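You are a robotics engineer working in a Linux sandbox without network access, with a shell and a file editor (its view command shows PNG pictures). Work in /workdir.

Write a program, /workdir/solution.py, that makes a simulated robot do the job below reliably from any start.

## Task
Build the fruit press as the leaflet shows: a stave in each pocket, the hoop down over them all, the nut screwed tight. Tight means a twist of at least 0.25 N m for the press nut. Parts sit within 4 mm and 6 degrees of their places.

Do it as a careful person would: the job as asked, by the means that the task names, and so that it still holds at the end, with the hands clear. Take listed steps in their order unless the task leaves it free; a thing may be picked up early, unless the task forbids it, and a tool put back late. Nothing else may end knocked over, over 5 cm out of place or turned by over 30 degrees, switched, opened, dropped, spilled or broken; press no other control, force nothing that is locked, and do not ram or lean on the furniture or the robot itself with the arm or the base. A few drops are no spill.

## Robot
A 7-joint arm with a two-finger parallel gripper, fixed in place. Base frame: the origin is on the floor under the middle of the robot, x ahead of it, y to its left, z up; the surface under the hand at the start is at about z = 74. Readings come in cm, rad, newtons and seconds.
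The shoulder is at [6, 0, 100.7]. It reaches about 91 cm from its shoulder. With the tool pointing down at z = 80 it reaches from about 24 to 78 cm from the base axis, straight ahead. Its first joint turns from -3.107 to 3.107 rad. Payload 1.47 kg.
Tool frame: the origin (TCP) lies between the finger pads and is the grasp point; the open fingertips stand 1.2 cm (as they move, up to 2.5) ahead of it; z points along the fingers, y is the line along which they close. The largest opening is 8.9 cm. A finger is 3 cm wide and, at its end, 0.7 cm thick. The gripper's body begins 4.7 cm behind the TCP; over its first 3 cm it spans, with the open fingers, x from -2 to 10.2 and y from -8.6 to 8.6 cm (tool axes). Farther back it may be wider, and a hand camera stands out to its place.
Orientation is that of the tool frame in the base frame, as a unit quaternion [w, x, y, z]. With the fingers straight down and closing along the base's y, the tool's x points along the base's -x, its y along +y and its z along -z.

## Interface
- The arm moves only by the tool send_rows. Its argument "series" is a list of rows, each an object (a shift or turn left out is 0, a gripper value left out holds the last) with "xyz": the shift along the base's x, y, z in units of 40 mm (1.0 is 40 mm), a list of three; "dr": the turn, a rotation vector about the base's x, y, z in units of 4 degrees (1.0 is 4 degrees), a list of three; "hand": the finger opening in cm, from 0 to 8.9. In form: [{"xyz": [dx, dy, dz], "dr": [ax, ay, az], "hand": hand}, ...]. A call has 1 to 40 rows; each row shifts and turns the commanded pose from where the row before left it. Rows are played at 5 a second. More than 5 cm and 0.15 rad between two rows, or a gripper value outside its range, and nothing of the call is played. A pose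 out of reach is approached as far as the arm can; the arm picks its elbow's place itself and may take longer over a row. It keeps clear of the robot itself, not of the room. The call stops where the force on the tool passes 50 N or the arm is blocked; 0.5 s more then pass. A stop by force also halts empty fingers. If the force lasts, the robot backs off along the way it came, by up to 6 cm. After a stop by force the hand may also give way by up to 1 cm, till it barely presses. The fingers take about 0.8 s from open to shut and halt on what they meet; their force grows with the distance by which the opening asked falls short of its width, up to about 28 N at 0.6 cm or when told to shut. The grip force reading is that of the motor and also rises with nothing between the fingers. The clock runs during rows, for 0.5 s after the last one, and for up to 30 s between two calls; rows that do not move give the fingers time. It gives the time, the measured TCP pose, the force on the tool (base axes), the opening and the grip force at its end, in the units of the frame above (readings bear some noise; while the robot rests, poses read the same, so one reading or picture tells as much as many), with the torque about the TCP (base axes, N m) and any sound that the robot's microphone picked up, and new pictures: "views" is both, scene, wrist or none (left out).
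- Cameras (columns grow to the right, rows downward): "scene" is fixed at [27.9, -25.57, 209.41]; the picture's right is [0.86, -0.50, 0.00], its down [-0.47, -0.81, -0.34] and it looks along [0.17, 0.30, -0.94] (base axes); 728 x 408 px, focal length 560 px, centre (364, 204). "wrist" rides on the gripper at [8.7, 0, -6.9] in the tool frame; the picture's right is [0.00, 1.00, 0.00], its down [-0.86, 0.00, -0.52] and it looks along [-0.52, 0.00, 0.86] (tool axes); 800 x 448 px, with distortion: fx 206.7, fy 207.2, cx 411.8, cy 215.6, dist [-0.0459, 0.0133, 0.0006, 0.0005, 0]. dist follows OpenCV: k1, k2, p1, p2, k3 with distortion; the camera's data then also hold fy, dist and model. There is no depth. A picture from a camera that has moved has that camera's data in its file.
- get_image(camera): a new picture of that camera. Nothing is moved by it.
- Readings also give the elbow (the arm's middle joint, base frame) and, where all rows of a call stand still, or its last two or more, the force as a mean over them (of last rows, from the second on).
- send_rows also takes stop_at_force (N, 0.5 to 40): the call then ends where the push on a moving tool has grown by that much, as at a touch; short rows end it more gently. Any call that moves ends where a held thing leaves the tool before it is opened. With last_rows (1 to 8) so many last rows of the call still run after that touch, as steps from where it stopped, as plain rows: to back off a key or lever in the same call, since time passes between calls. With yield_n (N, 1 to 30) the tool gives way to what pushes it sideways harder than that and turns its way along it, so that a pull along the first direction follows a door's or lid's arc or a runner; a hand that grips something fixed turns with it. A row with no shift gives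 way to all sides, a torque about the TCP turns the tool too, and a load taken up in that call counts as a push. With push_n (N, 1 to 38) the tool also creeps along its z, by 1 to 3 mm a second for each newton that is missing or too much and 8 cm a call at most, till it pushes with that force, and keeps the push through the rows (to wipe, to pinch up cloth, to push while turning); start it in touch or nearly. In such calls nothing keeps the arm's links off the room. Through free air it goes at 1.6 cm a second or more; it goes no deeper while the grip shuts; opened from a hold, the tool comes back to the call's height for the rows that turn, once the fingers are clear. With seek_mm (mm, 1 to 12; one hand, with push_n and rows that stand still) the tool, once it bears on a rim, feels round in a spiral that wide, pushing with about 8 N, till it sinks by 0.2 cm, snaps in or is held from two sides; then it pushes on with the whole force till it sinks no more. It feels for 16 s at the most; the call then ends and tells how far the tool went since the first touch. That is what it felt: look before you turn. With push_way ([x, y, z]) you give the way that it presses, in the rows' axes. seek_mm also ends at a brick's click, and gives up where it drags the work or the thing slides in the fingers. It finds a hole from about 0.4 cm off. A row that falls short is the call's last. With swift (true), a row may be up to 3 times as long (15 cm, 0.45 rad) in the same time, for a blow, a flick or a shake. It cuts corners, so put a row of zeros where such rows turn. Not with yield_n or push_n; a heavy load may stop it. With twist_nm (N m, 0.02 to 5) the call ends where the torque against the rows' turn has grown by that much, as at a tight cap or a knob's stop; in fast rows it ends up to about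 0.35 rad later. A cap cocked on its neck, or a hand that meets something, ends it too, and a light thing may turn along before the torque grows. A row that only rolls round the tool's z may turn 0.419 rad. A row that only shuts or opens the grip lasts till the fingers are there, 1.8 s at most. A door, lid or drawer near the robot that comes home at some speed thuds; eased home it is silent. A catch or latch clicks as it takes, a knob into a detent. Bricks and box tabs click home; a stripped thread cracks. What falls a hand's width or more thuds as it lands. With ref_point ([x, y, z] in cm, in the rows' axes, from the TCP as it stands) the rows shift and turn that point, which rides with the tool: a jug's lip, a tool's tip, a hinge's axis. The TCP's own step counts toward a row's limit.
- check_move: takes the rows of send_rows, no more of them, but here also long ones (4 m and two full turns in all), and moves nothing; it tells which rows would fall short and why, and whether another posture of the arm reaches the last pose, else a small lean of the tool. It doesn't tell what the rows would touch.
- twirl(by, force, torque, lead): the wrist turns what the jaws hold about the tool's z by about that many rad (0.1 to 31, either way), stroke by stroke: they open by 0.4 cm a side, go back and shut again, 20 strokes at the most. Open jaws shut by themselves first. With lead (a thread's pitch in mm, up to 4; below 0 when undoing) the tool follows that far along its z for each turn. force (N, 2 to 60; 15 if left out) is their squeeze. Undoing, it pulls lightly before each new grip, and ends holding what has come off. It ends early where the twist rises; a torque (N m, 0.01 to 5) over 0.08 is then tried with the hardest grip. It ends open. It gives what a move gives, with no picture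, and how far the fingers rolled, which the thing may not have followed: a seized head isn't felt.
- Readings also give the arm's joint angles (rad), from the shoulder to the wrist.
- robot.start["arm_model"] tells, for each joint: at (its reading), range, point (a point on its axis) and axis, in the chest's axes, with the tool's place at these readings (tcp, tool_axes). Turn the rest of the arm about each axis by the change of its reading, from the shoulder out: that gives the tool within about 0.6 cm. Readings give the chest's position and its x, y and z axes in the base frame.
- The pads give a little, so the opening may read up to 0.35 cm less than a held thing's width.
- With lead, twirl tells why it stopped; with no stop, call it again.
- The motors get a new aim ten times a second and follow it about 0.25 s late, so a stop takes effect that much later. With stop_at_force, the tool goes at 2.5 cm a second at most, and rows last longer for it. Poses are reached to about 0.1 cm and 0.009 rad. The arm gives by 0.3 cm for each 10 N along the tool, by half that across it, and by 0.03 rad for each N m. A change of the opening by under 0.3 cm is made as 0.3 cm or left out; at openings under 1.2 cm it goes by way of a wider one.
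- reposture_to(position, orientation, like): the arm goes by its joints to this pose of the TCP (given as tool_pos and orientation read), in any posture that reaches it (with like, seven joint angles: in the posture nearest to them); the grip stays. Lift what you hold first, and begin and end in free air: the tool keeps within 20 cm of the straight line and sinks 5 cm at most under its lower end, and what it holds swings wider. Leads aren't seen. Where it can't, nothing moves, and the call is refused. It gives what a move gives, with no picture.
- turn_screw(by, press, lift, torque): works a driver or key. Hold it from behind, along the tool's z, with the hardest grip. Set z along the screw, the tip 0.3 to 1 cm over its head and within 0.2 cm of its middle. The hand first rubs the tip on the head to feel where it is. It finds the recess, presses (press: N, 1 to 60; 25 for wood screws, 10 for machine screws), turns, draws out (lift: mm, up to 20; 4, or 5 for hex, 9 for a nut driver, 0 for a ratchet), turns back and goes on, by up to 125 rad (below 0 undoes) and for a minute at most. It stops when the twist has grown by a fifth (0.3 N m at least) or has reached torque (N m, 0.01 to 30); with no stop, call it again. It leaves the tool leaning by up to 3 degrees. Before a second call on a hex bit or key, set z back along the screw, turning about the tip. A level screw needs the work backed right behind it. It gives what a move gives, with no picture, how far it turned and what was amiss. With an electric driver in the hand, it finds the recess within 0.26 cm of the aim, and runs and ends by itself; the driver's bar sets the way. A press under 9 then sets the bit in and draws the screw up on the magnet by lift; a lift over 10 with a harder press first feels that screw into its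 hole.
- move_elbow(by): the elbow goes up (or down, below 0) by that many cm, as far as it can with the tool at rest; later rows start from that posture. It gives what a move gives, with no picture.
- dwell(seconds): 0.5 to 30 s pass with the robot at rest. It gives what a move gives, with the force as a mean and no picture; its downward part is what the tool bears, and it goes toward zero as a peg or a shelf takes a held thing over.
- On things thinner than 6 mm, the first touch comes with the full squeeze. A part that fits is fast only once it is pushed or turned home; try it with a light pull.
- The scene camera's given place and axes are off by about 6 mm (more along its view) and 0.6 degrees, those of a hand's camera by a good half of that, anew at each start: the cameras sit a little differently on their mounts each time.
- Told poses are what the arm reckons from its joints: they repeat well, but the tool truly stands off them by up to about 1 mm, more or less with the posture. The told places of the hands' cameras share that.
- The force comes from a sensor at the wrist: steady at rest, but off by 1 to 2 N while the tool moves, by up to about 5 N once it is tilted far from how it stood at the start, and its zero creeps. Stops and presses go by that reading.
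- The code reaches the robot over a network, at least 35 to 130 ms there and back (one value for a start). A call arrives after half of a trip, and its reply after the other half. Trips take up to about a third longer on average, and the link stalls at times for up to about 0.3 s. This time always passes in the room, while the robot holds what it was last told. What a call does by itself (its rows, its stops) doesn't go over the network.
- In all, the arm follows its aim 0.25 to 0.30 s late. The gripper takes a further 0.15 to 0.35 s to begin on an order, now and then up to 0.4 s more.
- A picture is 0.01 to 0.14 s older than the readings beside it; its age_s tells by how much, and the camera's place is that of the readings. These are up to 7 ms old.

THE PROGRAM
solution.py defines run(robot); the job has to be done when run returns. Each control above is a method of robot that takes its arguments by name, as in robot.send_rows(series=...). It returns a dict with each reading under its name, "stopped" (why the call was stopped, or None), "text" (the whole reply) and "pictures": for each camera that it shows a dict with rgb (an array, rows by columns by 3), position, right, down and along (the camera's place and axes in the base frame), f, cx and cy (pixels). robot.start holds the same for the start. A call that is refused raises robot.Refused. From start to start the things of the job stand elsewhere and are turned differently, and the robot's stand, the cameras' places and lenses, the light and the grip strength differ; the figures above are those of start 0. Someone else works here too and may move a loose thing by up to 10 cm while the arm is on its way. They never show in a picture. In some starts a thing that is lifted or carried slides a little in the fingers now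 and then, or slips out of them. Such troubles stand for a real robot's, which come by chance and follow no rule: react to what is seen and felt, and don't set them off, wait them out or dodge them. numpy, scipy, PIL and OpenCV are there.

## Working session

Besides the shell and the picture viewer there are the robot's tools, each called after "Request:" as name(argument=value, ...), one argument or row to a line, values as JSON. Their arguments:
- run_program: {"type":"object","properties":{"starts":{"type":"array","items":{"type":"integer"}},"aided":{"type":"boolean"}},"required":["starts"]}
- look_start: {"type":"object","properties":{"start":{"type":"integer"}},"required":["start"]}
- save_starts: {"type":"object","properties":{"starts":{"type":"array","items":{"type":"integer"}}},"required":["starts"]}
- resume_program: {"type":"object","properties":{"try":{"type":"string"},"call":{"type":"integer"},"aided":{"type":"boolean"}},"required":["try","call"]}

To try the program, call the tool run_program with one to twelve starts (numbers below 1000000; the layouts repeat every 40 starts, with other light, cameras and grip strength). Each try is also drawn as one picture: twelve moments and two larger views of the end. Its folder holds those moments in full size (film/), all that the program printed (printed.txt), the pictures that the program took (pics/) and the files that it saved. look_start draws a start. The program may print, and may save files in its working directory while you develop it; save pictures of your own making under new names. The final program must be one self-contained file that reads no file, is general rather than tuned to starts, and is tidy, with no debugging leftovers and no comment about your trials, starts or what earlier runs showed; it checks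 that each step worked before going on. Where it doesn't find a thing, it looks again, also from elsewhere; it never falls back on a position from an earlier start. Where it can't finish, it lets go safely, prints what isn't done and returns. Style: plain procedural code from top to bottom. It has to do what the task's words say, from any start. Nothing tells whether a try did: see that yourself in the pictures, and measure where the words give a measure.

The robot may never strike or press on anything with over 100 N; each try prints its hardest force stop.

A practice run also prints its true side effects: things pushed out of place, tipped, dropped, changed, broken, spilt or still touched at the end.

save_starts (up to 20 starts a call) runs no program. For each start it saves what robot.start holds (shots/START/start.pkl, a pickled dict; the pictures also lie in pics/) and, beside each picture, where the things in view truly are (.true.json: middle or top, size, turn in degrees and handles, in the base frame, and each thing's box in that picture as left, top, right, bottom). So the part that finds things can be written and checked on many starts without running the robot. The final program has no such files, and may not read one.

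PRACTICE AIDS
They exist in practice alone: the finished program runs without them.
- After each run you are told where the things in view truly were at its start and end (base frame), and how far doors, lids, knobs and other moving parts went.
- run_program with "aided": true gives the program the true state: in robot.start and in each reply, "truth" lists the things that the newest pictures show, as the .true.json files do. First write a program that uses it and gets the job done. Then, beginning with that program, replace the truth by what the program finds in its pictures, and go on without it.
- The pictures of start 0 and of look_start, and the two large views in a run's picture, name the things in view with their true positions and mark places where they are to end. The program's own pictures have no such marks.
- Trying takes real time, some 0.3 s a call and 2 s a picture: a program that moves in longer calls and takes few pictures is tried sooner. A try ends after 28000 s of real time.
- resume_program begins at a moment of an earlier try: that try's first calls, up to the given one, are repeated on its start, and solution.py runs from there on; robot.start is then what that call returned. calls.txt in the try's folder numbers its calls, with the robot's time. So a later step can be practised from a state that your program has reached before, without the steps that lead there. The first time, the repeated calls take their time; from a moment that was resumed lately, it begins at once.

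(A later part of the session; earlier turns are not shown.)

```bash
cd /workdir; ls -la . src dev; cat src/a_base.py src/b_parts.py
```

```text
.:
total 40
drwxr-xr-x  8 agent agent 4096 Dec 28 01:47 .
drwxr-xr-x 22 root  root  4096 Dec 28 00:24 ..
drwxr-xr-x  2 agent agent 4096 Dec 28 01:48 dev
drwxr-xr-x  2 agent agent 4096 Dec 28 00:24 pics
drwxr-xr-x 13 agent agent 4096 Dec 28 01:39 runs
drwxr-xr-x 42 agent agent 4096 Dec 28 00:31 shots
-rw-r--r--  1 agent agent 6423 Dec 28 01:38 solution.py
drwxr-xr-x  2 agent agent 4096 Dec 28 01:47 src
drwxr-xr-x  3 agent agent 4096 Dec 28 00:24 start0

dev:
total 23104
drwxr-xr-x 2 agent agent    4096 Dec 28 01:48 .
drwxr-xr-x 8 agent agent    4096 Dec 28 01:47 ..
-rw-r--r-- 1 agent agent     256 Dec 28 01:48 M4.npy
-rw-r--r-- 1 agent agent    2981 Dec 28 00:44 ba.py
-rw-r--r-- 1 agent agent    1811 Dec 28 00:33 base.py
-rw-r--r-- 1 agent agent     176 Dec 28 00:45 cal4.npy
-rw-r--r-- 1 agent agent    2653 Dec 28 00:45 cam.py
-rw-r--r-- 1 agent agent    1795 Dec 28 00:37 kin.py
-rw-r--r-- 1 agent agent    5860 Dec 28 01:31 lib.py
-rw-r--r-- 1 agent agent    2254 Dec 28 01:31 mot.py
-rw-r--r-- 1 agent agent 3523996 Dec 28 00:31 sheet0.png
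-rw-r--r-- 1 agent agent 3650174 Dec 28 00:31 sheet1.png
-rw-r--r-- 1 agent agent 3731636 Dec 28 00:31 sheet2.png
-rw-r--r-- 1 agent agent 3784465 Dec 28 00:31 sheet3.png
-rw-r--r-- 1 agent agent 3657248 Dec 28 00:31 sheet4.png
-rw-r--r-- 1 agent agent    2948 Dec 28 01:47 t.py
-rw-r--r-- 1 agent agent    1072 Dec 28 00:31 tab.py
-rw-r--r-- 1 agent agent 2909496 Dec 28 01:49 v.png
-rw-r--r-- 1 agent agent 2331141 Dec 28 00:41 v2.png

src:
total 28
drwxr-xr-x 2 agent agent 4096 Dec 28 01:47 .
drwxr-xr-x 8 agent agent 4096 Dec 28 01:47 ..
-rw-r--r-- 1 agent agent 4308 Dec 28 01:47 a_base.py
-rw-r--r-- 1 agent agent 2116 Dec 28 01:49 b_parts.py
-rw-r--r-- 1 agent agent 6459 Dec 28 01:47 c_vision.py
"""Build the fruit press: strainer, plate, ten staves, hoop, spacer, washer, wing nut.

Lengths are in cm. A pose is a 4 x 4 matrix in the base frame. Every part is described
by a few rings and boxes, which serve to find its edges in the wrist camera's pictures
and to keep the hand clear of it.
"""
from types import SimpleNamespace as Bag

import cv2
import numpy as np
from scipy.spatial.transform import Rotation

TABLE = 74.0
BOARD = 75.0
UP = np.array([0.0, 0.0, 1.0])

arm = Bag()        # the robot, its kinematics, its last reading and its commanded pose
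eye = Bag()        # the wrist camera's lens, mount and colour balance
things = {}        # name -> Bag(kind, pose) of all that has been found and is not in the hand


# ---------------------------------------------------------------- geometry

def rot(vector):
    return cv2.Rodrigues(np.array(vector, float))[0]


def turn_of(matrix):
    return Rotation.from_matrix(matrix[:3, :3]).as_rotvec()


def pose(place=(0, 0, 0), axes=np.eye(3)):
    result = np.eye(4)
    result[:3, :3], result[:3, 3] = axes, place
    return result


def spin(angle):
    return pose(axes=rot(UP * angle))


def inverse(frame):
    return pose(-frame[:3, 3] @ frame[:3, :3], frame[:3, :3].T)


def apply(frame, points):
    return points @ frame[:3, :3].T + frame[:3, 3]


def shifted(frame, shift):
    return pose(frame[:3, 3] + shift, frame[:3, :3])


def heading(angle):
    return np.array([np.cos(angle), np.sin(angle), 0.0])


def azimuth(vector):
    return np.arctan2(vector[1], vector[0])


def wrap(angle):
    return (angle + np.pi) % (2 * np.pi) - np.pi


def apart(one, other):
    return np.linalg.norm(one[:3, 3] - other[:3, 3])


def tilt_of(frame):
    return np.arccos(np.clip(frame[2, 2], -1, 1))


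def ring(inner, outer, low, high):
    return Bag(round=True, inner=inner, outer=outer, low=low, high=high)


def box(x, y, z):
    return Bag(round=False, low=np.array([x[0], y[0], z[0]], float), high=np.array([x[1], y[1], z[1]], float))


def line(start, end, step=0.3):
    """Points along a straight edge, each followed by the edge's direction."""
    start, end = np.array(start, float), np.array(end, float)
    length = np.linalg.norm(end - start)
    count = max(2, round(length / step))
    share = (np.arange(count)[:, None] + 1) / (count + 1)
    return np.c_[start + share * (end - start), np.tile((end - start) / length, (count, 1))]


def circle(radius, z, step=0.3):
    angle = np.linspace(0, 2 * np.pi, max(12, round(2 * np.pi * radius / step)), endpoint=False)
    cos, sin, zero = np.cos(angle), np.sin(angle), 0 * angle
    return np.c_[radius * cos, radius * sin, zero + z, -sin, cos, zero]


def carried(frame, edges):
    return np.c_[apply(frame, edges[:, :3]), edges[:, 3:] @ frame[:3, :3].T]


def edges_of(solids):
    edges = []
    for solid in solids:
        if solid.round:
            edges += [circle(r, z) for r in (solid.inner, solid.outer) if r for z in (solid.low, solid.high)]
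            continue
        for corner in np.ndindex(2, 2, 2):
            start = np.where(corner, solid.high, solid.low)
            edges += [line(start, np.where(np.arange(3) == axis, solid.high, start))
                      for axis in range(3) if not corner[axis]]
    return np.vstack(edges)


def blocked(solids, points, viewer):
    """Which of the points the solids hide from the viewer (all in the solids' frame)."""
    way = viewer - points
    way[np.abs(way) < 1e-9] = 1e-9
    hit = np.zeros(len(points), bool)
    for solid in solids:
        axes = slice(2, 3) if solid.round else slice(0, 3)
        one = (solid.low + 0.02 - points[:, axes]) / way[:, axes]
        other = (solid.high - 0.02 - points[:, axes]) / way[:, axes]
        first = np.maximum(np.minimum(one, other).max(1), 0)
        last = np.minimum(np.maximum(one, other).min(1), 1)
        crosses = first < last
        if solid.round:
            flat, flat_way = points[:, :2], way[:, :2]
            nearest = np.clip(-(flat * flat_way).sum(1) / (flat_way ** 2).sum(1), first, last)
            radius = [np.hypot(*(flat + t[:, None] * flat_way).T) for t in (nearest, first, last)]
            crosses &= (radius[0] < solid.outer - 0.02) & (np.maximum(radius[1], radius[2]) > solid.inner + 0.02)
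        hit |= crosses
    return hit


# ---------------------------------------------------------------- the parts and the hand
# A part's frame stands in the middle of its underside.

def shape(solids, edges=None, **more):
    return Bag(solids=solids, edges=edges_of(solids) if edges is None else edges, **more)


def pan_edges():
    """The rim, the spindle's tip, and each pocket's outer wall and dividing wedges."""
    pocket = np.vstack([line((5.87, -1.3, 5.18), (5.87, 1.3, 5.18))]
                       + [line((4.8, side, 5.0), (5.7, side, 5.0)) for side in (1.335, -1.335)])
    return np.vstack([circle(8.71, 4.56), circle(8.28, 4.62), circle(0.4, 14.58)]
                     + [carried(spin(k * np.pi / 5), pocket) for k in range(10)])


PAN = shape([ring(0, 8.2, 2.8, 3.4), ring(8.3, 8.6, 3.9, 4.55), ring(4.35, 4.55, 4.4, 5.05), ring(5.95, 6.15, 4.4, 5.05),
             ring(0, 0.57, 3.4, 14.4)], pan_edges())
STRAINER = shape([ring(0.6, 4.1, 0.05, 0.22), ring(0.6, 1.17, 0.22, 1.4)])
PLATE = shape([ring(0.6, 4.18, 0.1, 1.37), ring(0.6, 1.48, 1.37, 4.18)])
SPACER = shape([ring(0.8, 2.09, 0.1, 3.1)])
WASHER = shape([ring(0.75, 1.69, 0.04, 0.78)])
NUT = shape([ring(0.6, 1.48, 0.05, 2.36), box((1.4, 4.15), (-0.52, 0.52), (0.92, 2.3)), box((-4.15, -1.4), (-0.52, 0.52), (0.92, 2.3))])
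HOOP = shape([ring(6.13, 6.37, 0, 1.76), ring(4.75, 6.37, 1.6, 1.82), box((6.3, 8.4), (-1.1, 1.1), (0.4, 1.6)), box((-8.4, -6.3), (-1.1, 1.1), (0.4, 1.6))])
STAVE = shape([box((-0.48, 0.48), (-1.27, 1.27), (0.03, 7.57))])


def fingertip(opening):
    """How far the fingertips stand ahead of the TCP."""
    return np.sqrt(5.5 ** 2 - (opening / 2 - 0.894) ** 2) - 3.0


def hand_solids(opening):
    """Fingers, knuckles and palm in the tool frame."""
    tip, half = fingertip(opening), opening / 2
    solids = []
    for side in (1, -1):
        for inner, outer, back, front in ((0, 0.7, 1.6, 0), (0, 1.45, 3.8, 1.6), (0, 3.3, 6.8, 3.8), (-0.5, 4.2, 9, 5.5)):
            solids.append(box((-1.5, 1.5), sorted((side * (half + inner), side * (half + outer))), (tip - back, tip - front)))
    return solids + [box((-2, 2), (-5, 5), (-9, -4.7))]
```

```bash
cd /workdir; cat src/c_vision.py; cat dev/t.py
```

```text
# ---------------------------------------------------------------- seeing

def project(camera, points):
    """Pixels (columns, rows) of points; what is behind the camera lands outside the picture."""
    local = apply(inverse(camera).astype(points.dtype), points)
    depth = np.maximum(local[..., 2], 0.01)
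    x, y = np.clip(local[..., 0] / depth, -3, 3), np.clip(local[..., 1] / depth, -3, 3)
    k1, k2, p1, p2 = eye.dist[:4]
    r2 = x * x + y * y
    scale = 1 + r2 * (k1 + k2 * r2) + 2 * p1 * y + 2 * p2 * x
    return np.stack([eye.f * (x * scale + p2 * r2) + eye.cx, eye.fy * (y * scale + p1 * r2) + eye.cy], -1)


def sample(image, pixels):
    pixels = pixels.astype(np.float32, copy=False)
    return cv2.remap(image, pixels, None, cv2.INTER_LINEAR)


def edge_field(image, blur):
    """Direction of the edge at each pixel as a doubled angle, of length near 1 on a clear edge."""
    gx, gy = cv2.Scharr(image, -1, 1, 0) / 32, cv2.Scharr(image, -1, 0, 1) / 32
    tensor = np.dstack([(gx * gx - gy * gy).sum(2), 2 * (gx * gy).sum(2), (gx * gx + gy * gy).sum(2)])
    tensor = cv2.GaussianBlur(tensor, (0, 0), blur)
    return tensor[..., :2] / (tensor[..., 2:] + 4 * np.percentile(tensor[..., 2], 30) + 6)


def make_view(rgb, tool, opening):
    image = cv2.GaussianBlur(rgb.astype(np.float32), (0, 0), 0.7)
    return Bag(image=image, tool=tool, hand=hand_solids(opening), held=None,
               fine=edge_field(image, 0.7), coarse=edge_field(image, 1.6))


def outline(kind, frame, view, others=()):
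    """The edges of a part that the view can see: points and directions in the part's frame."""
    camera = view.tool @ eye.mount
    viewer = apply(inverse(frame), camera[:3, 3])
    edges = [kind.edges]
    for solid in kind.solids:
        if solid.round and np.hypot(*viewer[:2]) > solid.outer + 1 and solid.high - solid.low > 0.7:
            for side in (1, -1):
                angle = azimuth(viewer) + side * np.arccos(solid.outer / np.hypot(*viewer[:2]))
                foot = solid.outer * heading(angle)
                edges.append(line(foot + UP * solid.low, foot + UP * solid.high))
    edges = np.vstack(edges)
    edges = edges[~blocked(kind.solids, edges[:, :3], viewer)]
    points = apply(frame, edges[:, :3])
    pixels = project(camera, points)
    rows, columns = view.image.shape[:2]
    seen = (pixels > 6).all(1) & (pixels[:, 0] < columns - 6) & (pixels[:, 1] < rows - 50)
    screens = [(view.hand, view.tool)] + [(other.kind.solids, other.pose) for other in others]
    if view.held and view.held.kind is not kind:
        screens.append((view.held.kind.solids, view.tool @ view.held.pose))
    for solids, place in screens:
        back = inverse(place)
        seen &= ~blocked(solids, apply(back, points), apply(back, camera[:3, 3]))
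    return edges[seen]


def traced(camera, edges):
    """Pixels of the edge points and the edges' normals in the picture."""
    pixels = project(camera, edges[:, :3])
    along = project(camera, edges[:, :3] + 0.02 * edges[:, 3:]) - pixels
    along /= np.linalg.norm(along, axis=1, keepdims=True) + 1e-9
    return pixels, np.c_[-along[:, 1], along[:, 0]]


def doubled(normals):
    return np.c_[normals[:, 0] ** 2 - normals[:, 1] ** 2, 2 * normals[:, 0] * normals[:, 1]].astype(np.float32)


def edge_offsets(image, pixels, normals, reach):
    """How far along its normal the nearest clear edge lies from each pixel, and how clear it is."""
    steps = np.arange(-2 * round(reach) - 3, 2 * round(reach) + 4) / 2
    spots = pixels[:, None] + steps[:, None] * normals[:, None]
    along = np.c_[normals[:, 1], -normals[:, 0]][:, None]
    profile = sum(sample(image, spots + k * along) for k in (-1.2, 0, 1.2)) / 3
    slope = np.linalg.norm(profile[:, 2:] - profile[:, :-2], axis=2)
    before, at, after = slope[:, :-2], slope[:, 1:-1], slope[:, 2:]
    steps = steps[2:-2]
    merit = ((at >= before) & (at > after)) * at / (at + 15) * np.exp(-(steps / reach) ** 2)
    best = np.arange(len(pixels)), merit.argmax(1)
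    before, at, after = before[best], at[best], after[best]
    fraction = np.clip(0.5 * (after - before) / (2 * at - before - after + 1e-6), -0.5, 0.5)
    return steps[best[1]] + fraction / 2, (merit[best] > 0) * at ** 2 / (at ** 2 + 36)


def agreement(kind, frame, views, others=()):
    """From 0 to 1: how well the pictures show the part's edges at this pose."""
    marks = []
    for view in views:
        edges = outline(kind, frame, view, others)
        if len(edges):
            pixels, normals = traced(view.tool @ eye.mount, carried(frame, edges))
            marks.append((sample(view.fine, pixels[None])[0] * doubled(normals)).sum(1))
    return sum(m.sum() for m in marks) / (sum(len(m) for m in marks) + 5)


def fit(kind, start, views, doubt, others=(), reaches=(4, 3, 2, 2, 1.5, 1.5), axes=np.eye(3), mount_doubt=None):
    """Move a pose until the part's edges lie on those in the pictures.

    doubt: how far off the start may be along and about the axes (three cm, three rad).
    With mount_doubt the camera's place on the hand is fitted too.
    """
    frame, total = start, np.zeros(12)
    prior = np.diag(1 / np.r_[doubt, np.full(6, 1e-6) if mount_doubt is None else mount_doubt] ** 2)
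    for reach in reaches:
        normal, pull = prior.copy(), -prior @ total
        for view in views:
            camera = view.tool @ eye.mount
            edges = carried(frame, outline(kind, frame, view, others))
            if len(edges) < 4:
                continue
            points = edges[:, :3]
            pixels, normals = traced(camera, edges)
            offset, clear = edge_offsets(view.image, pixels, normals, reach)
            gain = ((project(camera, points + 0.01 * np.eye(3)[:, None]) - pixels) * normals).sum(2).T / 0.01
            rows = np.c_[gain @ axes, np.cross(points - frame[:3, 3], gain) @ axes,
                         -gain @ camera[:3, :3], -np.cross(points - camera[:3, 3], gain) @ camera[:3, :3]]
            weight = clear / (1 + (offset / (0.45 * reach)) ** 2)
            normal += rows.T @ (weight[:, None] * rows)
            pull += rows.T @ (weight * offset)
        step = np.linalg.solve(normal, pull)
        total += step
        frame = pose(frame[:3, 3] + axes @ step[:3], rot(axes @ step[3:6]) @ frame[:3, :3])
        if mount_doubt is not None:
            eye.mount = eye.mount @ pose(step[6:9], rot(step[9:]))
    return frame, agreement(kind, frame, views, others)

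import sys,glob,pickle,time,numpy as np,cv2
sys.path.insert(0,'/workdir/dev')
import cam as C
exec(''.join(open(f).read() for f in sorted(glob.glob('/workdir/src/[a-y]_*.py'))),globals())
np.set_printoptions(precision=3,suppress=True,linewidth=170)
def qpose(r):
    q=r['orientation']; return pose(r['tool_pos'],Rotation.from_quat([q[1],q[2],q[3],q[0]]).as_matrix())
def oldview(f):
    c=C.load(f); v=make_view(c['rgb'],qpose(c['last']),c['last']['gripper_width']); v.rgb=c['rgb']; v.truth=c['truth']
    eye.f,eye.fy,eye.cx,eye.cy,eye.dist=c['f'],c['fy'],c['cx'],c['cy'],[float(x) for x in c['dist']]
    return v
NOM=pose((8.69,0,-6.95),Rotation.from_matrix(np.array([[0,1,0],[-0.856,0,-0.517],[-0.517,0,0.856]]).T).as_matrix())
x4=np.load('/workdir/dev/cal4.npy'); M4=NOM@pose(x4[:3],rot(-x4[3:6]))
def over(v,items,centre,half,size=400,gam=1.3,others=(),txt=''):
    cam=v.tool@eye.mount; u=project(cam,np.array(centre,float)); d=max(3,apply(inverse(cam),np.array(centre,float))[2]); s=size/(2*half*eye.f/d)
    M=np.array([[s,0,size/2-s*u[0]],[0,s,size/2-s*u[1]]])
    im=cv2.warpAffine(np.ascontiguousarray(v.rgb[:,:,::-1]),M,(size,size),flags=cv2.INTER_CUBIC); im=(255*(im/255.)**(1/gam)).astype(np.uint8)
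    for kind,fr in items:
        P=apply(fr,outline(kind,fr,v,others)[:,:3]) if hasattr(kind,'solids') else apply(fr,kind[:,:3])
        for p in project(cam,P)*s+M[:,2]: cv2.circle(im,(int(round(p[0]*4)),int(round(p[1]*4))),4,(0,255,0),-1,cv2.LINE_AA,2)
    if txt: cv2.putText(im,txt,(3,14),0,0.5,(0,255,255),1)
    return im
def ypr(f): return np.r_[f[:3,3],np.degrees(azimuth(f[:3,0])),np.degrees(tilt_of(f))].round(2)
def groupfit(kind,groups,frame,V,others=(),reach=1.5,its=6):
    "groups: name->(fn(a,b)->edges,a,b); fits a,b of each with the pose fixed"
    out={}
    for name,(fn,*x) in groups.items():
        x=np.array(x,float)
        for it in range(its):
            A=np.eye(len(x))*4.; b=np.zeros(len(x)); cl=[]; rs=[]
            for i,v in enumerate(V):
                fr=frame[i] if isinstance(frame,list) else frame
                cam=v.tool@eye.mount; E=fn(*x)
                k2=Bag(solids=kind.solids,edges=np.c_[E]); vis=outline(k2,fr,v,others); m=(np.abs(E[:,None,:]-vis[None]).sum(2)<1e-9).any(1) if len(vis) else np.zeros(len(E),bool)
                if m.sum()<3: continue
                px,n=traced(cam,carried(fr,E[m])); off,c=edge_offsets(v.image,px,n,reach)
                J=[]
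                for k in range(len(x)):
                    E2=fn(*(x+1e-3*np.eye(len(x))[k])); J.append(((project(cam,apply(fr,E2[m,:3]))-px)*n).sum(1)/1e-3 if len(E2)==len(E) else 0*off)
                J=np.array(J).T; w=c/(1+(off/0.7)**2); A+=J.T@(w[:,None]*J); b+=J.T@(w*off); cl.append(c); rs.append(off[c>0.5])
            x+=np.linalg.solve(A,b)
        rs=np.concatenate(rs); out[name]=x; print(name,x,'clear',np.concatenate(cl).mean().round(2),'mad',np.median(np.abs(rs)).round(2),len(rs))
    return out
```

```bash
cd /workdir; cat dev/base.py dev/kin.py dev/mot.py dev/cam.py; cat solution.py | head -150
```

```text
import numpy as np, cv2, pickle, time
from scipy.spatial.transform import Rotation as Rot

class S: pass
def quatR(q): return Rot.from_quat([q[1],q[2],q[3],q[0]]).as_matrix()
def Rquat(R):
    q=Rot.from_matrix(R).as_quat(); return [float(q[3]),float(q[0]),float(q[1]),float(q[2])]
def Rz(a): return Rot.from_rotvec([0,0,a]).as_matrix()
def down(az,tilt=0.0):
    "tool x points along azimuth az; tilt>0 leans the fingers toward -x"
    x=np.array([np.cos(az),np.sin(az),0]); z=np.array([0,0,-1.]); y=np.cross(z,x)
    return np.c_[x,y,z]@Rot.from_rotvec([0,-tilt,0]).as_matrix()
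def upd(r):
    S.r=r; S.p=np.array(r['tool_pos'],float); S.R=quatR(r['orientation']); return r
def rows_to(p0,R0,p,R,step=4.0,ang=0.13):
    d=p-p0; rv=Rot.from_matrix(R@R0.T).as_rotvec()
    n=int(max(1,np.ceil(np.linalg.norm(d)/step),np.ceil(np.linalg.norm(rv)/ang)))
    return [dict(xyz=(d/n/4).tolist(),dr=(np.degrees(rv)/n/4).tolist()) for _ in range(n)]
def go(p,R=None,hand=None,step=4.0,**kw):
    R=S.R if R is None else R
    rows=rows_to(S.p,S.R,np.array(p,float),R,step)
    if hand is not None: rows[0]['hand']=hand
    while rows:
        r=upd(S.robot.send_rows(series=rows[:40],**kw)); rows=rows[40:]
    print('go',np.round(p,2),'->',S.p,'err',np.round(np.degrees(Rot.from_matrix(S.R@R.T).as_rotvec()),2),r['stopped'],r['force'],r['joint angles'],r['time_s'])
    return r
S.n=0
def snap(tag,cam='wrist'):
    r=S.robot.get_image(camera=cam)
    pickle.dump(dict(r=r,last=S.r),open(f'{S.n:03d}_{tag}.pkl','wb')); S.n+=1
    return r
def truth(name,r=None):
    return [t for t in (r or S.robot.start)['truth'] if t['name']==name]
CAM=np.array([8.7,0,-6.9]); ALONG=np.array([-0.5147,0,0.8574])
def look(target,dist,az,tilt,**kw):
    R=down(az,tilt); p=np.array(target)-R@ALONG*dist-R@CAM
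    return go(p,R,**kw)
class Arm: pass
def arm_setup(start):
    m=start['arm_model']; C=np.array(start['chest axes'],float).T; o=np.array(start['chest position'],float)
    Arm.at=np.array(m['at']); Arm.range=np.array(m['range'])
    Arm.point=np.array(m['point'])@C.T+o; a=np.array(m['axis'])@C.T; Arm.axis=a/np.linalg.norm(a,axis=1)[:,None]
    Arm.tcp=C@np.array(m['tcp'])+o; Arm.R=C@Rot.from_matrix(np.array(m['tool_axes']).T).as_matrix()
def fk(q,full=False):
    R=np.eye(3); t=np.zeros(3); P=[]; A=[]
    Q=Rot.from_rotvec(Arm.axis*(np.asarray(q)-Arm.at)[:,None]).as_matrix()
    for i in range(7):
        P.append(R@Arm.point[i]+t); A.append(R@Arm.axis[i])
        t=t+R@(Arm.point[i]-Q[i]@Arm.point[i]); R=R@Q[i]
    p=R@Arm.tcp+t
    if full: return p,R@Arm.R,np.array(P),np.array(A)
    return p,R@Arm.R
def ik(p,R,q=None):
    if q is None:
        az=np.arctan2(p[1],p[0]-6); 
        q=np.array([az,0.3,0,1.6,0,1.2,(az-np.arctan2(R[1,0],R[0,0])+np.pi)%(2*np.pi)-np.pi])
    q=np.array(q,float)
    for it in range(80):
        p1,R1,P,A=fk(q,True)
        e=np.r_[p-p1,20*Rot.from_matrix(R@R1.T).as_rotvec()]
        if np.linalg.norm(e)<0.01 and it>8: break
        J=np.vstack([np.cross(A,p1-P).T,20*A.T])
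        Ji=J.T@np.linalg.inv(J@J.T+1.0*np.eye(6))
        g=np.zeros(7); g[2]=-0.5*q[2]
        d=Ji@e+(g-np.linalg.pinv(J)@(J@g))*(it<30)
        q=np.clip(q+d/max(1,np.abs(d).max()/0.3),Arm.range[:,0]+0.03,Arm.range[:,1]-0.03)
    return q,np.linalg.norm(e)
def repo(p,R):
    q,e=ik(np.array(p,float),R)
    r=upd(S.robot.reposture_to(position=[float(x) for x in p],orientation=Rquat(R),like=q.tolist()))
    print('repo',np.round(p,2),round(e,2),q.round(2),'->',S.p,'err',np.round(np.degrees(Rot.from_matrix(S.R@R.T).as_rotvec()),2),r['stopped'],r['joint angles'],r['time_s'])
    return r
def wrap(a): return (a+np.pi)%(2*np.pi)-np.pi
def bearing(p): return np.arctan2(p[1],p[0]-6)
def rv(v): return Rot.from_rotvec(v).as_matrix()
def logm(R): return Rot.from_matrix(R).as_rotvec()
def split(R):
    z=R[:,2]; a=np.cross([0,0,-1.],z); s=np.linalg.norm(a); lean=a/s*np.arctan2(s,-z[2]) if s>1e-9 else np.zeros(3)
    x=rv(-lean)@R[:,0]; return lean,np.arctan2(x[1],x[0])
def sync(): S.cp=S.p.copy(); S.cR=S.R.copy(); S.k=0
def play(poses,hand=None,**kw):
    rows=[];p,R=S.cp,S.cR
    for p1,R1 in poses:
        rows.append(dict(xyz=((p1-p)/4).tolist(),dr=(np.degrees(logm(R1@R.T))/4).tolist())); p,R=p1,R1
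    if hand is not None: rows[0]['hand']=hand
    for i in range(0,len(rows),40):
        r=upd(S.robot.send_rows(series=rows[i:i+40],**kw))
        if r['stopped']: 
            sync(); return r
    S.cp,S.cR=np.array(p,float),R
    if np.linalg.norm(S.cp-S.p)>0.8: print('SHORT',S.cp,S.p); sync()
    return r
def path(p0,R0,p1,R1,step=3.0,turn=0.12):
    p1=np.array(p1,float); l0,a0=split(R0); l1,a1=split(R1)
    b0,b1=bearing(p0),bearing(p1); da=wrap(a1-b1)-wrap(a0-b0)+b1-b0
    n=int(max(1,np.ceil(np.linalg.norm(p1-p0)/step),np.ceil((abs(da)+np.linalg.norm(l1-l0))/turn)))
    return [(p0+(p1-p0)*t,rv(l0+(l1-l0)*t)@down(a0+da*t)) for t in np.arange(1,n+1)/n]
def move(*way,step=3.0,**kw):
    poses=[];p,R=S.cp,S.cR
    for p1,R1 in way:
        R1=R if R1 is None else R1
        poses+=path(p,R,p1,R1,step); p,R=poses[-1]
    return play(poses,**kw)
def grip(w,n=1): return play([(S.cp,S.cR)]*n,hand=w)
def show(tag):
    r=S.r; print(tag,r['tool_pos'],np.round(np.degrees(logm(S.R@S.cR.T)),2),'F',np.round(S.R.T@r['force'],1),'T',np.round(S.R.T@r['wrist_torque'],3),r['gripper_width'],r['grip_force'],(r['stopped'] or '')[:50],r['time_s'],[l for l in r['text'].split('\n') if 'sound' in l or 'heard' in l])
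def tr(name,r=None):
    print('   T',[(t['centre'],t['yaw'],t['tilt']) for t in (r or S.r)['truth'] if t['name']==name])
def tip(w): return np.sqrt(5.5**2-(w/2-0.894)**2)-3.0
def vec(a,z=0): return np.array([np.cos(a),np.sin(a),z])
UP=np.array([0,0,1.])

def fine(p,R,tol=0.07):
    for i in range(3):
        if np.linalg.norm(S.p-p)<tol and np.linalg.norm(logm(S.R@R.T))<0.008: return
        sync(); move((p,R))
import numpy as np, cv2, pickle
def load(f):
    d=pickle.load(open(f,'rb')); r=d['r']; c=list(r['pictures'].values())[0]; c['last']=d['last']; c['truth']=r.get('truth'); return c
def KD(c):
    return np.array([[c['f'],0,c['cx']],[0,c.get('fy',c['f']),c['cy']],[0,0,1]]), np.array(c.get('dist',np.zeros(5)),float)
def axes(c): return np.array([c['right'],c['down'],c['along']],float)
def ray(c,uv):
    K,D=KD(c); n=cv2.undistortPointsIter(np.array(uv,float).reshape(-1,1,2),K,D,None,None,(3,50,1e-9)).reshape(-1,2)
    d=np.c_[n,np.ones(len(n))]@axes(c); return d/np.linalg.norm(d,axis=1)[:,None]
def onz(c,uv,z):
    d=ray(c,uv); p=np.array(c['position']); return p+d*((z-p[2])/d[:,2])[:,None]
def proj(c,P):
    K,D=KD(c); q=(np.array(P,float).reshape(-1,3)-c['position'])@axes(c).T
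    x=q[:,0]/q[:,2]; y=q[:,1]/q[:,2]; r=x*x+y*y; k=1+D[0]*r+D[1]*r*r+D[4]*r**3
    xd=x*k+2*D[2]*x*y+D[3]*(r+2*x*x); yd=y*k+D[2]*(r+2*y*y)+2*D[3]*x*y
    return np.c_[K[0,0]*xd+K[0,2],K[1,1]*yd+K[1,2]]
def tri(obs):
    A=np.zeros((3,3)); b=np.zeros(3)
    for c,uv in obs:
        d=ray(c,uv)[0]; M=np.eye(3)-np.outer(d,d); A+=M; b+=M@np.array(c['position'])
    return np.linalg.solve(A,b)
def crop(c,P,half,size=500,gain=1.0):
    u=proj(c,P)[0]; d=np.dot(np.array(P)-c['position'],c['along']); h=half*c['f']/d; s=size/(2*h)
    M=np.array([[s,0,size/2-s*u[0]],[0,s,size/2-s*u[1]]])
    im=cv2.warpAffine(np.ascontiguousarray(c['rgb'][:,:,::-1]),M,(size,size),flags=cv2.INTER_CUBIC)
    if gain!=1: im=(255*(im/255.)**(1/gain)).astype(np.uint8)
    return im,M
def sheet(ims,cols,f='dev/v.png'):
    ims=list(ims)
    while len(ims)%cols: ims.append(np.zeros_like(ims[0]))
    cv2.imwrite(f,np.vstack([np.hstack(ims[i:i+cols]) for i in range(0,len(ims),cols)]))
from scipy.spatial.transform import Rotation as Rot
def corr(c,x):
    d=dict(c); A=axes(c); A=Rot.from_matrix(A).as_matrix(); d['position']=np.array(c['position'])+x[:3]@A; A=Rot.from_rotvec(x[3:6]).as_matrix()@A
    d['right'],d['down'],d['along']=A
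    return d
def plane(c,o,u,v,half,n):
    g=(np.arange(n)-(n-1)/2)*2*half/n
    P=np.array(o)+g[None,:,None]*np.array(u)-g[:,None,None]*np.array(v)
    uv=proj(c,P.reshape(-1,3)).reshape(n,n,2).astype(np.float32)
    return cv2.remap(np.ascontiguousarray(c['rgb'][:,:,::-1]),uv[...,0],uv[...,1],cv2.INTER_CUBIC)
def grid(im,half,step=1.0):
    im=im.copy(); n=len(im)
    for k in range(-int(half/step),int(half/step)+1):
        x=int(round((n-1)/2+k*step*n/2/half))
        for m in range(-int(half/step),int(half/step)+1):
            y=int(round((n-1)/2+m*step*n/2/half)); cv2.circle(im,(x,y),2 if k==m==0 else 1,(0,255,255),-1)
    return im
import numpy as np, cv2, pickle, time
from scipy.spatial.transform import Rotation as Rot

class S: pass
def quatR(q): return Rot.from_quat([q[1],q[2],q[3],q[0]]).as_matrix()
def Rquat(R):
    q=Rot.from_matrix(R).as_quat(); return [float(q[3]),float(q[0]),float(q[1]),float(q[2])]
def Rz(a): return Rot.from_rotvec([0,0,a]).as_matrix()
def down(az,tilt=0.0):
    "tool x points along azimuth az; tilt>0 leans the fingers toward -x"
    x=np.array([np.cos(az),np.sin(az),0]); z=np.array([0,0,-1.]); y=np.cross(z,x)
    return np.c_[x,y,z]@Rot.from_rotvec([0,-tilt,0]).as_matrix()
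def upd(r):
    S.r=r; S.p=np.array(r['tool_pos'],float); S.R=quatR(r['orientation']); return r
def rows_to(p0,R0,p,R,step=4.0,ang=0.13):
    d=p-p0; rv=Rot.from_matrix(R@R0.T).as_rotvec()
    n=int(max(1,np.ceil(np.linalg.norm(d)/step),np.ceil(np.linalg.norm(rv)/ang)))
    return [dict(xyz=(d/n/4).tolist(),dr=(np.degrees(rv)/n/4).tolist()) for _ in range(n)]
def go(p,R=None,hand=None,step=4.0,**kw):
    R=S.R if R is None else R
    rows=rows_to(S.p,S.R,np.array(p,float),R,step)
    if hand is not None: rows[0]['hand']=hand
    while rows:
        r=upd(S.robot.send_rows(series=rows[:40],**kw)); rows=rows[40:]
    print('go',np.round(p,2),'->',S.p,'err',np.round(np.degrees(Rot.from_matrix(S.R@R.T).as_rotvec()),2),r['stopped'],r['force'],r['joint angles'],r['time_s'])
    return r
S.n=0
def snap(tag,cam='wrist'):
    r=S.robot.get_image(camera=cam)
    pickle.dump(dict(r=r,last=S.r),open(f'{S.n:03d}_{tag}.pkl','wb')); S.n+=1
    return r
def truth(name,r=None):
    return [t for t in (r or S.robot.start)['truth'] if t['name']==name]
CAM=np.array([8.7,0,-6.9]); ALONG=np.array([-0.5147,0,0.8574])
def look(target,dist,az,tilt,**kw):
    R=down(az,tilt); p=np.array(target)-R@ALONG*dist-R@CAM
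    return go(p,R,**kw)
class Arm: pass
def arm_setup(start):
    m=start['arm_model']; C=np.array(start['chest axes'],float).T; o=np.array(start['chest position'],float)
    Arm.at=np.array(m['at']); Arm.range=np.array(m['range'])
    Arm.point=np.array(m['point'])@C.T+o; a=np.array(m['axis'])@C.T; Arm.axis=a/np.linalg.norm(a,axis=1)[:,None]
    Arm.tcp=C@np.array(m['tcp'])+o; Arm.R=C@Rot.from_matrix(np.array(m['tool_axes']).T).as_matrix()
def fk(q,full=False):
    R=np.eye(3); t=np.zeros(3); P=[]; A=[]
    Q=Rot.from_rotvec(Arm.axis*(np.asarray(q)-Arm.at)[:,None]).as_matrix()
    for i in range(7):
        P.append(R@Arm.point[i]+t); A.append(R@Arm.axis[i])
        t=t+R@(Arm.point[i]-Q[i]@Arm.point[i]); R=R@Q[i]
    p=R@Arm.tcp+t
    if full: return p,R@Arm.R,np.array(P),np.array(A)
    return p,R@Arm.R
def ik(p,R,q=None):
    if q is None:
        az=np.arctan2(p[1],p[0]-6); 
        q=np.array([az,0.3,0,1.6,0,1.2,(az-np.arctan2(R[1,0],R[0,0])+np.pi)%(2*np.pi)-np.pi])
    q=np.array(q,float)
    for it in range(80):
        p1,R1,P,A=fk(q,True)
        e=np.r_[p-p1,20*Rot.from_matrix(R@R1.T).as_rotvec()]
        if np.linalg.norm(e)<0.01 and it>8: break
        J=np.vstack([np.cross(A,p1-P).T,20*A.T])
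        Ji=J.T@np.linalg.inv(J@J.T+1.0*np.eye(6))
        g=np.zeros(7); g[2]=-0.5*q[2]
        d=Ji@e+(g-np.linalg.pinv(J)@(J@g))*(it<30)
        q=np.clip(q+d/max(1,np.abs(d).max()/0.3),Arm.range[:,0]+0.03,Arm.range[:,1]-0.03)
    return q,np.linalg.norm(e)
def repo(p,R):
    q,e=ik(np.array(p,float),R)
    r=upd(S.robot.reposture_to(position=[float(x) for x in p],orientation=Rquat(R),like=q.tolist()))
    print('repo',np.round(p,2),round(e,2),q.round(2),'->',S.p,'err',np.round(np.degrees(Rot.from_matrix(S.R@R.T).as_rotvec()),2),r['stopped'],r['joint angles'],r['time_s'])
    return r
def wrap(a): return (a+np.pi)%(2*np.pi)-np.pi
def bearing(p): return np.arctan2(p[1],p[0]-6)
def rv(v): return Rot.from_rotvec(v).as_matrix()
def logm(R): return Rot.from_matrix(R).as_rotvec()
def split(R):
    z=R[:,2]; a=np.cross([0,0,-1.],z); s=np.linalg.norm(a); lean=a/s*np.arctan2(s,-z[2]) if s>1e-9 else np.zeros(3)
    x=rv(-lean)@R[:,0]; return lean,np.arctan2(x[1],x[0])
def sync(): S.cp=S.p.copy(); S.cR=S.R.copy(); S.k=0
def play(poses,hand=None,**kw):
    rows=[];p,R=S.cp,S.cR
    for p1,R1 in poses:
        rows.append(dict(xyz=((p1-p)/4).tolist(),dr=(np.degrees(logm(R1@R.T))/4).tolist())); p,R=p1,R1
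    if hand is not None: rows[0]['hand']=hand
    for i in range(0,len(rows),40):
        r=upd(S.robot.send_rows(series=rows[i:i+40],**kw))
        if r['stopped']: 
            sync(); return r
    S.cp,S.cR=np.array(p,float),R
    if np.linalg.norm(S.cp-S.p)>0.8: print('SHORT',S.cp,S.p); sync()
    return r
def path(p0,R0,p1,R1,step=3.0,turn=0.12):
    p1=np.array(p1,float); l0,a0=split(R0); l1,a1=split(R1)
    b0,b1=bearing(p0),bearing(p1); da=wrap(a1-b1)-wrap(a0-b0)+b1-b0
    n=int(max(1,np.ceil(np.linalg.norm(p1-p0)/step),np.ceil((abs(da)+np.linalg.norm(l1-l0))/turn)))
    return [(p0+(p1-p0)*t,rv(l0+(l1-l0)*t)@down(a0+da*t)) for t in np.arange(1,n+1)/n]
def move(*way,step=3.0,**kw):
    poses=[];p,R=S.cp,S.cR
    for p1,R1 in way:
        R1=R if R1 is None else R1
        poses+=path(p,R,p1,R1,step); p,R=poses[-1]
    return play(poses,**kw)
def grip(w,n=1): return play([(S.cp,S.cR)]*n,hand=w)
def show(tag):
    r=S.r; print(tag,r['tool_pos'],np.round(np.degrees(logm(S.R@S.cR.T)),2),'F',np.round(S.R.T@r['force'],1),'T',np.round(S.R.T@r['wrist_torque'],3),r['gripper_width'],r['grip_force'],(r['stopped'] or '')[:50],r['time_s'],[l for l in r['text'].split('\n') if 'sound' in l or 'heard' in l])
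def tr(name,r=None):
    print('   T',[(t['centre'],t['yaw'],t['tilt']) for t in (r or S.r)['truth'] if t['name']==name])
def tip(w): return np.sqrt(5.5**2-(w/2-0.894)**2)-3.0
def vec(a,z=0): return np.array([np.cos(a),np.sin(a),z])
UP=np.array([0,0,1.])

def fine(p,R,tol=0.07):
    for i in range(3):
        if np.linalg.norm(S.p-p)<tol and np.linalg.norm(logm(S.R@R.T))<0.008: return
        sync(); move((p,R))
def run(robot):
    S.robot=robot; r=robot.dwell(seconds=0.5); upd(r); sync(); a0=split(S.R)[1]
    for k in range(16):
        r=upd(robot.send_rows(series=[dict(dr=[0,0,-0.75],xyz=[0,0,0]),dict(xyz=[0,0,0]),dict(xyz=[0,0,0])])); print(round(np.degrees(split(S.R)[1]-a0),1),r['wrist_torque'],r['force'],r['gripper_width'],r['stopped'],'heard' in r['text'])
        if abs(r['wrist_torque'][2])>0.6: break
    r=snap('a'); tr('press nut',r); tr('press pan',r)
    r=upd(robot.send_rows(series=[dict(dr=[0,0,-0.5],xyz=[0,0,0])]*3,twist_nm=0.02)); print(r['text'])
```

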